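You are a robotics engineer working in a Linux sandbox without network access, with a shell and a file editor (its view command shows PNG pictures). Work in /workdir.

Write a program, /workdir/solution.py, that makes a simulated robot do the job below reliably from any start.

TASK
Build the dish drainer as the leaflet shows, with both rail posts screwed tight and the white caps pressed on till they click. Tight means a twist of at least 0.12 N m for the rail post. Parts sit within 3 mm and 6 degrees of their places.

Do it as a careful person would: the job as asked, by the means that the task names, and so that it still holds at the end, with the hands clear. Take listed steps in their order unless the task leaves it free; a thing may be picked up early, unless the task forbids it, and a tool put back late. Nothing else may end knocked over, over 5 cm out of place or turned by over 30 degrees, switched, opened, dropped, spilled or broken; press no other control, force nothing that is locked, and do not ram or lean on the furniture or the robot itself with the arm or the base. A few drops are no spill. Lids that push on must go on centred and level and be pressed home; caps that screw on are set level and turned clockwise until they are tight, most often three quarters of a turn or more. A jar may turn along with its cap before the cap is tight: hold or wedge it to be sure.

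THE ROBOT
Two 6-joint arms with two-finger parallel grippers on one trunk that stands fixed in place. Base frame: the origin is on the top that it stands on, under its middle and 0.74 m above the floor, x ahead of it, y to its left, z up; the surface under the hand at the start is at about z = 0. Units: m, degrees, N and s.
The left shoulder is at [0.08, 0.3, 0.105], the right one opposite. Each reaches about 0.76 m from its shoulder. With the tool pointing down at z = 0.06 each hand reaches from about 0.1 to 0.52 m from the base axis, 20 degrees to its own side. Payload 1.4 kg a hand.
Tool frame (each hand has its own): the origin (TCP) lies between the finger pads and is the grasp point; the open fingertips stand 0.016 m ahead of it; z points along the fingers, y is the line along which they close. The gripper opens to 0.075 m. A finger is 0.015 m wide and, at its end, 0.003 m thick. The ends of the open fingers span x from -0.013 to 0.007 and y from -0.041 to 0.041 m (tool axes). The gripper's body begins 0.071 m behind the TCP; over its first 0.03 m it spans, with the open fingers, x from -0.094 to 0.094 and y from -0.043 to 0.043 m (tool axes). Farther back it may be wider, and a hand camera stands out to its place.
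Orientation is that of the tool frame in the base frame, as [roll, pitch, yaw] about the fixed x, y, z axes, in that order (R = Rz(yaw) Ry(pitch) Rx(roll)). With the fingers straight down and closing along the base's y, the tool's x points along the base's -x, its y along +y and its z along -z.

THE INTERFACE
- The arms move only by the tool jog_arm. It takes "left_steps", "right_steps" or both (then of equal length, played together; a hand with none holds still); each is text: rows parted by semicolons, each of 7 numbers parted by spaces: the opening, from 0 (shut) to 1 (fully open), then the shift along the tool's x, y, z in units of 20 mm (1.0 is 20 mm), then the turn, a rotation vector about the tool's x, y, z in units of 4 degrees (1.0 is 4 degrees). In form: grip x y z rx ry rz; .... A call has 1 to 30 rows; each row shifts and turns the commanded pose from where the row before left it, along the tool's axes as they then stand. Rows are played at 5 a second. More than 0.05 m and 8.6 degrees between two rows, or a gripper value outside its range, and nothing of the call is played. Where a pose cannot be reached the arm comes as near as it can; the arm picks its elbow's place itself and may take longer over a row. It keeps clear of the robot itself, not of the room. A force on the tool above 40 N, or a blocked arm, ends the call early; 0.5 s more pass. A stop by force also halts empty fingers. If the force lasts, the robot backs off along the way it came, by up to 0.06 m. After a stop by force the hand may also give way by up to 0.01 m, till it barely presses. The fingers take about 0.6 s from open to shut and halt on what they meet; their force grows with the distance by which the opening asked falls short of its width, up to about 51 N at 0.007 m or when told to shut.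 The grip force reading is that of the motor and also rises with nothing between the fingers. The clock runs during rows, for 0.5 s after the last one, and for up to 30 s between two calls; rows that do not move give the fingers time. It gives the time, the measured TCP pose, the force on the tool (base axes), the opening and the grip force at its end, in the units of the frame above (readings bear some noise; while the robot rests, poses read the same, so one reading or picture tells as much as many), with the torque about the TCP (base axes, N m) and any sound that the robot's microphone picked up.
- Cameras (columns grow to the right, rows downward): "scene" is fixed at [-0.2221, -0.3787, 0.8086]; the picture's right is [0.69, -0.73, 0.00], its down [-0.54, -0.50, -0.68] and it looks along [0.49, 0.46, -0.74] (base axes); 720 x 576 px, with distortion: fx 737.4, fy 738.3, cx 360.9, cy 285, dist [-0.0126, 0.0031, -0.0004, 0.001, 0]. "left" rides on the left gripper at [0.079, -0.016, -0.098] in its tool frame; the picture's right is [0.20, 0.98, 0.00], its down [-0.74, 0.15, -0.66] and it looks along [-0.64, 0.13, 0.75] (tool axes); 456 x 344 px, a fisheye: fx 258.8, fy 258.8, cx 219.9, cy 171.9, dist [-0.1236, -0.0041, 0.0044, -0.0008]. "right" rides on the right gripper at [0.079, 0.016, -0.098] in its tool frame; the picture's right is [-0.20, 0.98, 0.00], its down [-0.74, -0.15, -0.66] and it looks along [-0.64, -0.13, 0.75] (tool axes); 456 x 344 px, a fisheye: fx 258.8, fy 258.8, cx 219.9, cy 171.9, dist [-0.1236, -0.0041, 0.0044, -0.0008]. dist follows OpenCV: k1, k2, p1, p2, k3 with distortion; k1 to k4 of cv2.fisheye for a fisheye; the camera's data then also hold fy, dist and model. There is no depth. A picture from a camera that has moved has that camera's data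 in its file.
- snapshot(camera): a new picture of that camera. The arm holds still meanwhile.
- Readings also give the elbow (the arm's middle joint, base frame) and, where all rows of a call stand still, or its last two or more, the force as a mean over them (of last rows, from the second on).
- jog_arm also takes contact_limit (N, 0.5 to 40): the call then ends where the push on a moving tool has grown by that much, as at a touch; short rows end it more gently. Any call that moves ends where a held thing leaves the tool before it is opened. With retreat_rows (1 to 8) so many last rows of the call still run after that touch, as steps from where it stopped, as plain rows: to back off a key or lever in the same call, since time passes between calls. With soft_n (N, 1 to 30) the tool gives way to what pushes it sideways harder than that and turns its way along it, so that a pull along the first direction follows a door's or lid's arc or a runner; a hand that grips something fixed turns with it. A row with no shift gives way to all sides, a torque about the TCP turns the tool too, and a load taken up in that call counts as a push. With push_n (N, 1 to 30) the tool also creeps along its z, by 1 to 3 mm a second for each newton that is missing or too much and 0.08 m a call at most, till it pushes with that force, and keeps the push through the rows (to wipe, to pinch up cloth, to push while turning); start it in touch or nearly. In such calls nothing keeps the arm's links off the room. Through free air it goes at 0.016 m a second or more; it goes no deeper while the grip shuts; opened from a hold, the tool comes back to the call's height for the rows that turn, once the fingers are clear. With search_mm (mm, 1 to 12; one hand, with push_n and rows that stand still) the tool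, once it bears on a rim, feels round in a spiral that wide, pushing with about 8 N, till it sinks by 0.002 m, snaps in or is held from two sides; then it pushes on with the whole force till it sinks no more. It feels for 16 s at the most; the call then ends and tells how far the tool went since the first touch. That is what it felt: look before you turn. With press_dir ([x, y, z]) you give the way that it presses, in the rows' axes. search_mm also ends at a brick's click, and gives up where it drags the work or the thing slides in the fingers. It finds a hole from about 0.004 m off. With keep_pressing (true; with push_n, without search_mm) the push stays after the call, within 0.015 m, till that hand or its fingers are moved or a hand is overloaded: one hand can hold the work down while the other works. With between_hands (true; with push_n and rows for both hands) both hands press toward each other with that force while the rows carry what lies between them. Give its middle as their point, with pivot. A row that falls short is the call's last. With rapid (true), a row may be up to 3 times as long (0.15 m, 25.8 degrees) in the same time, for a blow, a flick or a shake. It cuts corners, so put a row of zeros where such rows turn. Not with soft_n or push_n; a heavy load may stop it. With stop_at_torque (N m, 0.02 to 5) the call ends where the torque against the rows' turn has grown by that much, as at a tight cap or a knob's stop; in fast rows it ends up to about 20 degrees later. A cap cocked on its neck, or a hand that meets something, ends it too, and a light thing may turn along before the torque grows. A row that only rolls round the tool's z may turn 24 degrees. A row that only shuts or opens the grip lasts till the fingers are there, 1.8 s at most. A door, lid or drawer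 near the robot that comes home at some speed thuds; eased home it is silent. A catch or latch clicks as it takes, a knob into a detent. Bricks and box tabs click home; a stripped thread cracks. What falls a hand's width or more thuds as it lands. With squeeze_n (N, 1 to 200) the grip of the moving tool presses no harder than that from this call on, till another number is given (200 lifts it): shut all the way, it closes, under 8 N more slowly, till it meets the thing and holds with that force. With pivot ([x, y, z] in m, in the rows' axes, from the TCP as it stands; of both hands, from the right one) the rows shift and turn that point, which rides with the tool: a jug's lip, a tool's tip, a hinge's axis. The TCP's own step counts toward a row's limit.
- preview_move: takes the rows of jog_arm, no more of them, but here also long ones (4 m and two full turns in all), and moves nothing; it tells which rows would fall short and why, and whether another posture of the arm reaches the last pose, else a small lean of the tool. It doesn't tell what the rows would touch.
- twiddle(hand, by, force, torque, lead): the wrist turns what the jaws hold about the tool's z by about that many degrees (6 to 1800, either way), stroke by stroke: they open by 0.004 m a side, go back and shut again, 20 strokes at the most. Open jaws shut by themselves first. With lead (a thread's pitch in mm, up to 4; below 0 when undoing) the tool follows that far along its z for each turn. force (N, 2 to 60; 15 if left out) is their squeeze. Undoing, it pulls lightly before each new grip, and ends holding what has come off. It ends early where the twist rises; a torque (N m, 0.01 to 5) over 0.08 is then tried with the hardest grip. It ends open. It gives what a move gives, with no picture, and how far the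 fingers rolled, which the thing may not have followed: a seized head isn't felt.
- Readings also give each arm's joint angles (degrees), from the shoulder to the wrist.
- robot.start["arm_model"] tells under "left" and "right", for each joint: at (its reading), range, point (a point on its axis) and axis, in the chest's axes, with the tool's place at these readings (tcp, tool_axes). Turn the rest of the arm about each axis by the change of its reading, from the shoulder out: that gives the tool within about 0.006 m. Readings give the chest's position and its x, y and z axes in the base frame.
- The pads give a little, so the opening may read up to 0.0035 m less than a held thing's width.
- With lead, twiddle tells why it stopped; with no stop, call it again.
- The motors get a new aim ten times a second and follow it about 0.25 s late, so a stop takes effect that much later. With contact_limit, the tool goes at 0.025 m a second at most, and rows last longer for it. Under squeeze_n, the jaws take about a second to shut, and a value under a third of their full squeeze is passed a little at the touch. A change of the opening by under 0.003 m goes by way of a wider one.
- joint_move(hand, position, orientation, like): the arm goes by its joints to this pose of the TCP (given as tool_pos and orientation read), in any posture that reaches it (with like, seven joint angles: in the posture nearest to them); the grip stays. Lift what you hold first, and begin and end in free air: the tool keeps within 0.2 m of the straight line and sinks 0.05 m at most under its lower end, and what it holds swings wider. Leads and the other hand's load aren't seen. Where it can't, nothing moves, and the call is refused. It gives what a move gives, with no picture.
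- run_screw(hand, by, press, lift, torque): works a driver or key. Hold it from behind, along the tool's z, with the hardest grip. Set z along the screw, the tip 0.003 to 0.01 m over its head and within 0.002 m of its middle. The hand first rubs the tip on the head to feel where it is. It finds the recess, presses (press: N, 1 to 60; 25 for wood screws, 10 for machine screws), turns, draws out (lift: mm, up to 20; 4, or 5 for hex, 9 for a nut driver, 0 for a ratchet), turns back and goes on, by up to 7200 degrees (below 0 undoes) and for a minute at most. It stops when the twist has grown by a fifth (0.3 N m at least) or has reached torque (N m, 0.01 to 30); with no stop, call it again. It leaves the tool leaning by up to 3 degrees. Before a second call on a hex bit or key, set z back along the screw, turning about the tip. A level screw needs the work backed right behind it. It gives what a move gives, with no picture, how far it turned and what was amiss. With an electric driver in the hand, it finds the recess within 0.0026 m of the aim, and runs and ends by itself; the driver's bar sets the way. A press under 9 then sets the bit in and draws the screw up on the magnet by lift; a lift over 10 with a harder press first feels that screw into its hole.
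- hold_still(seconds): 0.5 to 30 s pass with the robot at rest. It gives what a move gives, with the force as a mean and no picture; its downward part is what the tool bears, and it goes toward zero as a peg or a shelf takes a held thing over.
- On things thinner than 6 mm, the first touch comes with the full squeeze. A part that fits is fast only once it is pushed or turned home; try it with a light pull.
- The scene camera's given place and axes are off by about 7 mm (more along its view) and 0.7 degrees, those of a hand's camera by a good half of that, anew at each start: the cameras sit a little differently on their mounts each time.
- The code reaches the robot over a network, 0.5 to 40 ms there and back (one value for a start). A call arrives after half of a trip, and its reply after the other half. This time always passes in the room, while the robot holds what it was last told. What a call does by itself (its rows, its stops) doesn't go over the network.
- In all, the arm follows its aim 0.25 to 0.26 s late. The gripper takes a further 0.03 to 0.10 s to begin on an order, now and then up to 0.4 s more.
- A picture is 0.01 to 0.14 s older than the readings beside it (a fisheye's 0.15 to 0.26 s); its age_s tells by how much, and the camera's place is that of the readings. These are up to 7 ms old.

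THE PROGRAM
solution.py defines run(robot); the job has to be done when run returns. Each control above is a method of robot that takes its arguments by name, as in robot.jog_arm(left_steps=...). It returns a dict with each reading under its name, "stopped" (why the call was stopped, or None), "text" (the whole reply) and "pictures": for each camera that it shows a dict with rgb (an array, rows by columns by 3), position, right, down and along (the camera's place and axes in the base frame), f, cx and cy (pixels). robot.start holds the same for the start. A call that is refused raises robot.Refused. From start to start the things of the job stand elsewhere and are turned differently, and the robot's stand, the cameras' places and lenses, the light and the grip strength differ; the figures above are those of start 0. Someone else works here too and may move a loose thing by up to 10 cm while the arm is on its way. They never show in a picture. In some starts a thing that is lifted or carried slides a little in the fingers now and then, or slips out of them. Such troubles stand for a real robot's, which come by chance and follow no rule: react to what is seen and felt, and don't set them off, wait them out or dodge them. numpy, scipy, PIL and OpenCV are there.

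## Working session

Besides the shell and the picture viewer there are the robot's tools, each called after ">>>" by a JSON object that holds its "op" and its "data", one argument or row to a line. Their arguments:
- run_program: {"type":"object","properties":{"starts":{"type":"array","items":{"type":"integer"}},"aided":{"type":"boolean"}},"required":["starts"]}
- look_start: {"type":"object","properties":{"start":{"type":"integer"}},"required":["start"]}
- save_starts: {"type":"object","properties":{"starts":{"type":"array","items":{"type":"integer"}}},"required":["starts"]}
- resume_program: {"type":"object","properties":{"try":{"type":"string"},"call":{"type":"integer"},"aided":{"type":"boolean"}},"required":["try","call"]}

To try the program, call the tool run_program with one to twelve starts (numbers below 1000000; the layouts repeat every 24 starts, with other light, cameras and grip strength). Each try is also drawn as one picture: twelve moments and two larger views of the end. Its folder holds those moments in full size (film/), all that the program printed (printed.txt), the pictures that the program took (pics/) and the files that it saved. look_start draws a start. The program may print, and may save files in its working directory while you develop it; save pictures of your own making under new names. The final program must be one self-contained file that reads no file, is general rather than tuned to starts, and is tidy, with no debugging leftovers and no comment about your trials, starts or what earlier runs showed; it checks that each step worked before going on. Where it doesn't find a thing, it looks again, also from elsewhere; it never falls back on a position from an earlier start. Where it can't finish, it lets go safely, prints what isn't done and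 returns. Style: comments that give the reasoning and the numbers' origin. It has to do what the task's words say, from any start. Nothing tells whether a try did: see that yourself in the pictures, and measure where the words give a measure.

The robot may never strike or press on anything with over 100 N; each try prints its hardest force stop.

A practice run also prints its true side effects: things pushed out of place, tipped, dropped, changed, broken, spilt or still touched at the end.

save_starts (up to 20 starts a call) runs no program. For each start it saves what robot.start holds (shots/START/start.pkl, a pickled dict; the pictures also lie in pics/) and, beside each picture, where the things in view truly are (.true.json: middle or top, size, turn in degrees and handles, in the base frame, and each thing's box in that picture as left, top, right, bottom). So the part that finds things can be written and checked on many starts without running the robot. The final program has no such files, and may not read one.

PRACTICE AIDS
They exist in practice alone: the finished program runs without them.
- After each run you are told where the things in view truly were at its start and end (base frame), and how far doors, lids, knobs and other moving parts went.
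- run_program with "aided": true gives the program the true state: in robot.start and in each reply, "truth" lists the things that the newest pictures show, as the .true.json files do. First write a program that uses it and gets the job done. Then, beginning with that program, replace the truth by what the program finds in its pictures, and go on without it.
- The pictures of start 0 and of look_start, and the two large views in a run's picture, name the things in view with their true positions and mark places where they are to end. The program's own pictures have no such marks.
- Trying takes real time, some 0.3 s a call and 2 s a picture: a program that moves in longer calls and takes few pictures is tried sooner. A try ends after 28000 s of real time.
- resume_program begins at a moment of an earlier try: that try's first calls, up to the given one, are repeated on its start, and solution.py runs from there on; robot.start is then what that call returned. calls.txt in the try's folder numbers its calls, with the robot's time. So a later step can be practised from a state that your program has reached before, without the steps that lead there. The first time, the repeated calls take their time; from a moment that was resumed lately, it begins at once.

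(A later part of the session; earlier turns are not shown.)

>>> {"op": "run_program", "data": {
  "starts": [1026,1031,1032],
  "aided": true
}}

```text
start 1026: the program ran to its end; ended at 254 s after 132 calls; force stops 0; side effects: none; picture: runs/055_start1026/film.png
truly, at the start (base frame, m): drainer base middle [0.361, 0.073, 0.014], turned -96.0 degrees; plate peg middle [0.202, 0.369, 0.054], turned -87.0 degrees; plate peg middle [0.247, 0.372, 0.054], turned -87.0 degrees; plate peg middle [0.292, 0.375, 0.054], turned -87.0 degrees; plate peg middle [0.337, 0.377, 0.054], turned -87.0 degrees; plate peg middle [0.382, 0.38, 0.054], turned -87.0 degrees; plate peg middle [0.206, 0.315, 0.054], turned -87.0 degrees; plate peg middle [0.251, 0.318, 0.054], turned -87.0 degrees; plate peg middle [0.296, 0.321, 0.054], turned -87.0 degrees; plate peg middle [0.34, 0.323, 0.054], turned -87.0 degrees; plate peg middle [0.385, 0.326, 0.054], turned -87.0 degrees; glass peg middle [0.309, -0.183, 0.074], turned -79.0 degrees; glass peg middle [0.358, -0.173, 0.074], turned -79.0 degrees; glass peg middle [0.407, -0.164, 0.074], turned -79.0 degrees; cloth rail middle [0.056, 0.149, 0.008], turned -18.0 degrees; cutlery cup middle [0.108, -0.138, 0.05], turned 41.0 degrees
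truly, at the end (base frame, m): drainer base middle [0.361, 0.073, 0.014], turned -96.0 degrees; plate peg middle [0.202, 0.369, 0.054], turned -87.0 degrees; plate peg middle [0.247, 0.372, 0.054], turned -87.0 degrees; plate peg middle [0.292, 0.375, 0.054], turned -87.0 degrees; plate peg middle [0.337, 0.377, 0.054], turned -87.0 degrees; plate peg middle [0.382, 0.38, 0.054], turned -87.0 degrees; plate peg middle [0.373, 0.047, 0.058], turned -162.0 degrees; plate peg middle [0.251, 0.318, 0.054], turned -87.0 degrees; plate peg middle [0.295, 0.321, 0.054], turned -87.0 degrees; plate peg middle [0.34, 0.323, 0.054], turned -87.0 degrees; plate peg middle [0.385, 0.326, 0.054], turned -87.0 degrees; glass peg middle [0.369, 0.007, 0.078], turned -137.0 degrees; glass peg middle [0.358, -0.173, 0.074], turned -79.0 degrees; glass peg middle [0.407, -0.164, 0.074], turned -79.0 degrees; cloth rail middle [0.056, 0.149, 0.008], turned -18.0 degrees; cutlery cup middle [0.108, -0.138, 0.05], turned 41.0 degrees
look True
plate peg True
glass peg True
cap True
withdrawn True
26 parkings, worst joint off by 2.6

start 1031: the program ran to its end; ended at 257 s after 136 calls; force stops 0; side effects: none; picture: runs/055_start1031/film.png
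truly, at the start (base frame, m): drainer base middle [0.364, 0.119, 0.014], turned 91.0 degrees; plate peg middle [0.326, 0.41, 0.054], turned -92.0 degrees; plate peg middle [0.371, 0.408, 0.054], turned -92.0 degrees; plate peg middle [0.415, 0.406, 0.054], turned -92.0 degrees; plate peg middle [0.46, 0.404, 0.054], turned -92.0 degrees; plate peg middle [0.505, 0.403, 0.054], turned -92.0 degrees; plate peg middle [0.323, 0.356, 0.054], turned -92.0 degrees; plate peg middle [0.368, 0.354, 0.054], turned -92.0 degrees; plate peg middle [0.413, 0.352, 0.054], turned -92.0 degrees; plate peg middle [0.458, 0.35, 0.054], turned -92.0 degrees; plate peg middle [0.503, 0.349, 0.054], turned -92.0 degrees; glass peg middle [0.279, -0.135, 0.074], turned -105.0 degrees; glass peg middle [0.327, -0.148, 0.074], turned -105.0 degrees; glass peg middle [0.375, -0.16, 0.074], turned -105.0 degrees; cloth rail middle [0.136, 0.113, 0.008], turned -74.0 degrees; cutlery cup middle [0.165, -0.196, 0.05], turned -66.0 degrees
truly, at the end (base frame, m): drainer base middle [0.364, 0.119, 0.014], turned 91.0 degrees; plate peg middle [0.325, 0.41, 0.054], turned -92.0 degrees; plate peg middle [0.37, 0.408, 0.054], turned -92.0 degrees; plate peg middle [0.415, 0.406, 0.054], turned -92.0 degrees; plate peg middle [0.46, 0.404, 0.054], turned -92.0 degrees; plate peg middle [0.505, 0.403, 0.054], turned -92.0 degrees; plate peg middle [0.351, -0.017, 0.058], turned -144.0 degrees; plate peg middle [0.368, 0.354, 0.054], turned -92.0 degrees; plate peg middle [0.413, 0.352, 0.054], turned -92.0 degrees; plate peg middle [0.458, 0.35, 0.054], turned -92.0 degrees; plate peg middle [0.503, 0.349, 0.054], turned -92.0 degrees; glass peg middle [0.423, 0.185, 0.078], turned -56.0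 degrees; glass peg middle [0.327, -0.148, 0.074], turned -105.0 degrees; glass peg middle [0.375, -0.16, 0.074], turned -105.0 degrees; cloth rail middle [0.136, 0.113, 0.008], turned -74.0 degrees; peg cap middle [0.067, -0.052, 0.011], turned -38.0 degrees
look True
plate peg True
glass peg True
cap True
withdrawn True
26 parkings, worst joint off by 2.1

start 1032: the program ran to its end; ended at 279 s after 138 calls; force stops 0; side effects: none; picture: runs/055_start1032/film.png
truly, at the start (base frame, m): drainer base middle [0.385, 0.076, 0.014], turned -91.0 degrees; plate peg middle [0.253, 0.38, 0.054], turned -83.0 degrees; plate peg middle [0.298, 0.385, 0.054], turned -83.0 degrees; plate peg middle [0.343, 0.391, 0.054], turned -83.0 degrees; plate peg middle [0.387, 0.397, 0.054], turned -83.0 degrees; plate peg middle [0.432, 0.403, 0.054], turned -83.0 degrees; plate peg middle [0.26, 0.326, 0.054], turned -83.0 degrees; plate peg middle [0.305, 0.332, 0.054], turned -83.0 degrees; plate peg middle [0.349, 0.338, 0.054], turned -83.0 degrees; plate peg middle [0.394, 0.343, 0.054], turned -83.0 degrees; plate peg middle [0.439, 0.349, 0.054], turned -83.0 degrees; glass peg middle [0.34, -0.137, 0.074], turned -110.0 degrees; glass peg middle [0.387, -0.154, 0.074], turned -110.0 degrees; glass peg middle [0.434, -0.171, 0.074], turned -110.0 degrees; cloth rail middle [0.245, 0.108, 0.008], turned -92.0 degrees; cutlery cup middle [0.045, -0.093, 0.05], turned 99.0 degrees
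truly, at the end (base frame, m): drainer base middle [0.385, 0.076, 0.014], turned -91.0 degrees; plate peg middle [0.253, 0.38, 0.054], turned -83.0 degrees; plate peg middle [0.298, 0.385, 0.054], turned -83.0 degrees; plate peg middle [0.342, 0.391, 0.054], turned -83.0 degrees; plate peg middle [0.387, 0.397, 0.054], turned -83.0 degrees; plate peg middle [0.432, 0.403, 0.054], turned -83.0 degrees; plate peg middle [0.399, 0.05, 0.058], turned -145.0 degrees; plate peg middle [0.305, 0.332, 0.054], turned -83.0 degrees; plate peg middle [0.349, 0.338, 0.054], turned -83.0 degrees; plate peg middle [0.394, 0.343, 0.054], turned -83.0 degrees; plate peg middle [0.439, 0.349, 0.054], turned -83.0 degrees; glass peg middle [0.4, 0.011, 0.078], turned -58.0 degrees; glass peg middle [0.387, -0.154, 0.074], turned -110.0 degrees; glass peg middle [0.434, -0.171, 0.074], turned -110.0 degrees; cloth rail middle [0.245, 0.108, 0.008], turned -92.0 degrees; cutlery cup middle [0.045, -0.093, 0.05], turned 99.0 degrees
look True
plate peg True
glass peg True
cap True
withdrawn True
26 parkings, worst joint off by 1.1
```

```bash
cd /workdir && cp /tmp/final_055.py solution.py && python3 -c "import solution" && tail -7 solution.py; cat /tmp/s13.txt | tail -2
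```

```text
def run(robot):
    job = Job(robot)
    missing = job.build()
    job.persist(job.withdraw)
    print(f"Not fitted: {', '.join(missing)}." if missing else "The dish drainer is built.")
[] 1210.2999999999995 669 39.19515633583069 Counter()
```

```bash
cd /workdir && cmp solution.py /tmp/final_055.py && grep -n -E "truth|open\(|pickle|trace|checkpoint" solution.py; grep -n "^import\|^from" solution.py; sed -n 248,249p solution.py; python3 - <<'E'
import glob,cv2,numpy as np
ims=[]
for s in [1024,1025,1027,1028,1030]:
    im=cv2.resize(cv2.imread(sorted(glob.glob(f'runs/052_start{s}/film/*.png'))[-1]),(520,416));cv2.putText(im,str(s),(3,14),0,.5,(0,255,255),1);ims.append(im)
ims.append(ims[0]*0)
cv2.imwrite('v/e2.png',np.vstack([np.hstack(ims[i:i+3]) for i in (0,3)]))
E
```

```text
11:from collections import namedtuple
12:from contextlib import contextmanager, suppress
13:from itertools import islice, product
15:import cv2
16:import numpy as np
17:from scipy.ndimage import distance_transform_edt, map_coordinates
18:from scipy.sparse.csgraph import dijkstra
19:from scipy.spatial.transform import Rotation
# The hand high over its own side of the table. The wrist stays 5 cm off the first joint's axis, where a pose leaves it open.
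PARKED = np.array([0, -21, 48, 63, 0, 0]) * DEG
```

View /workdir/v/e2.png

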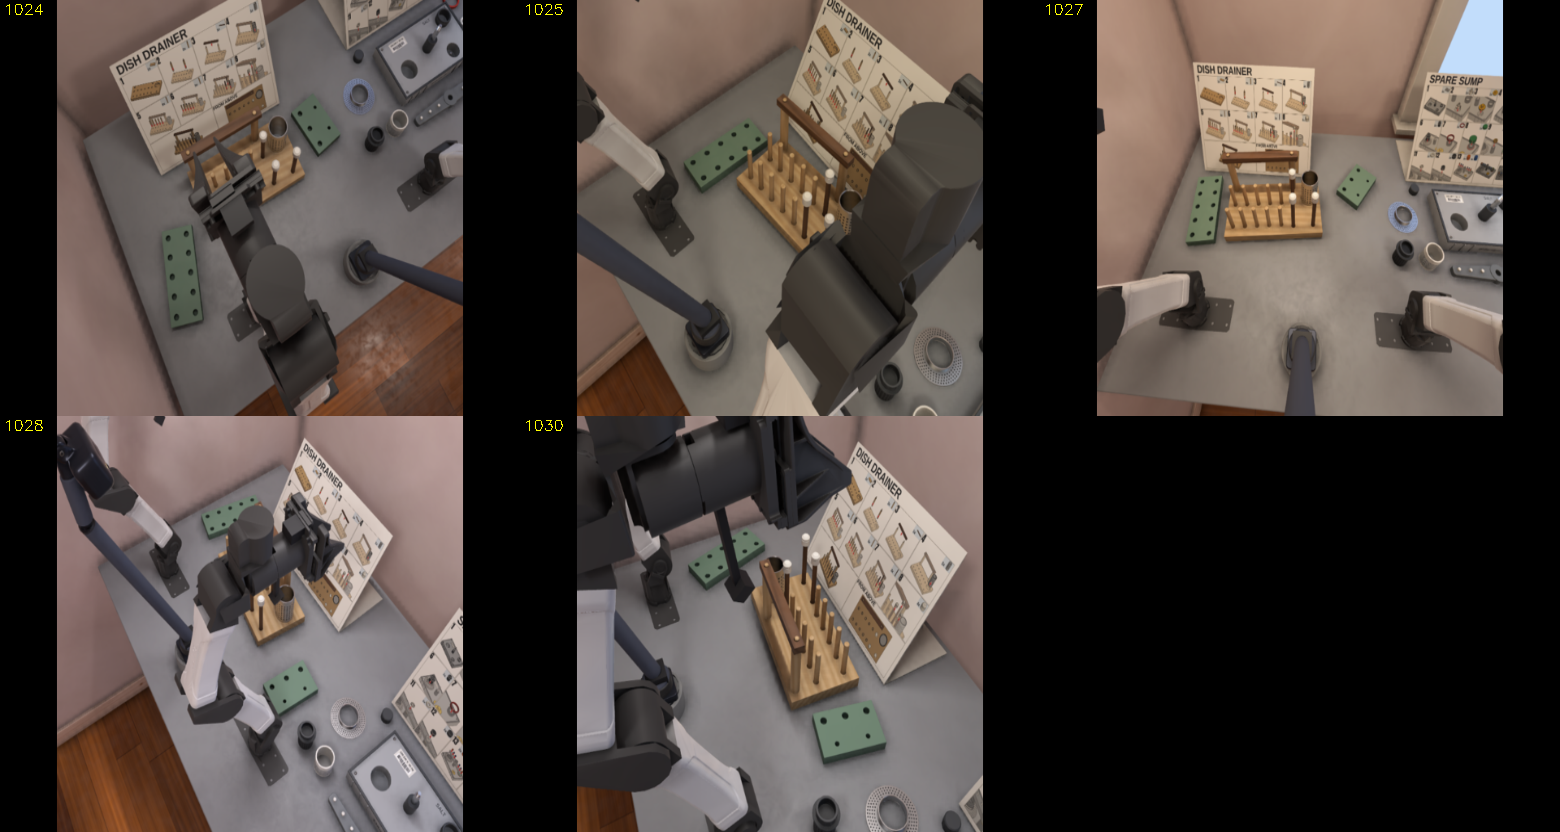

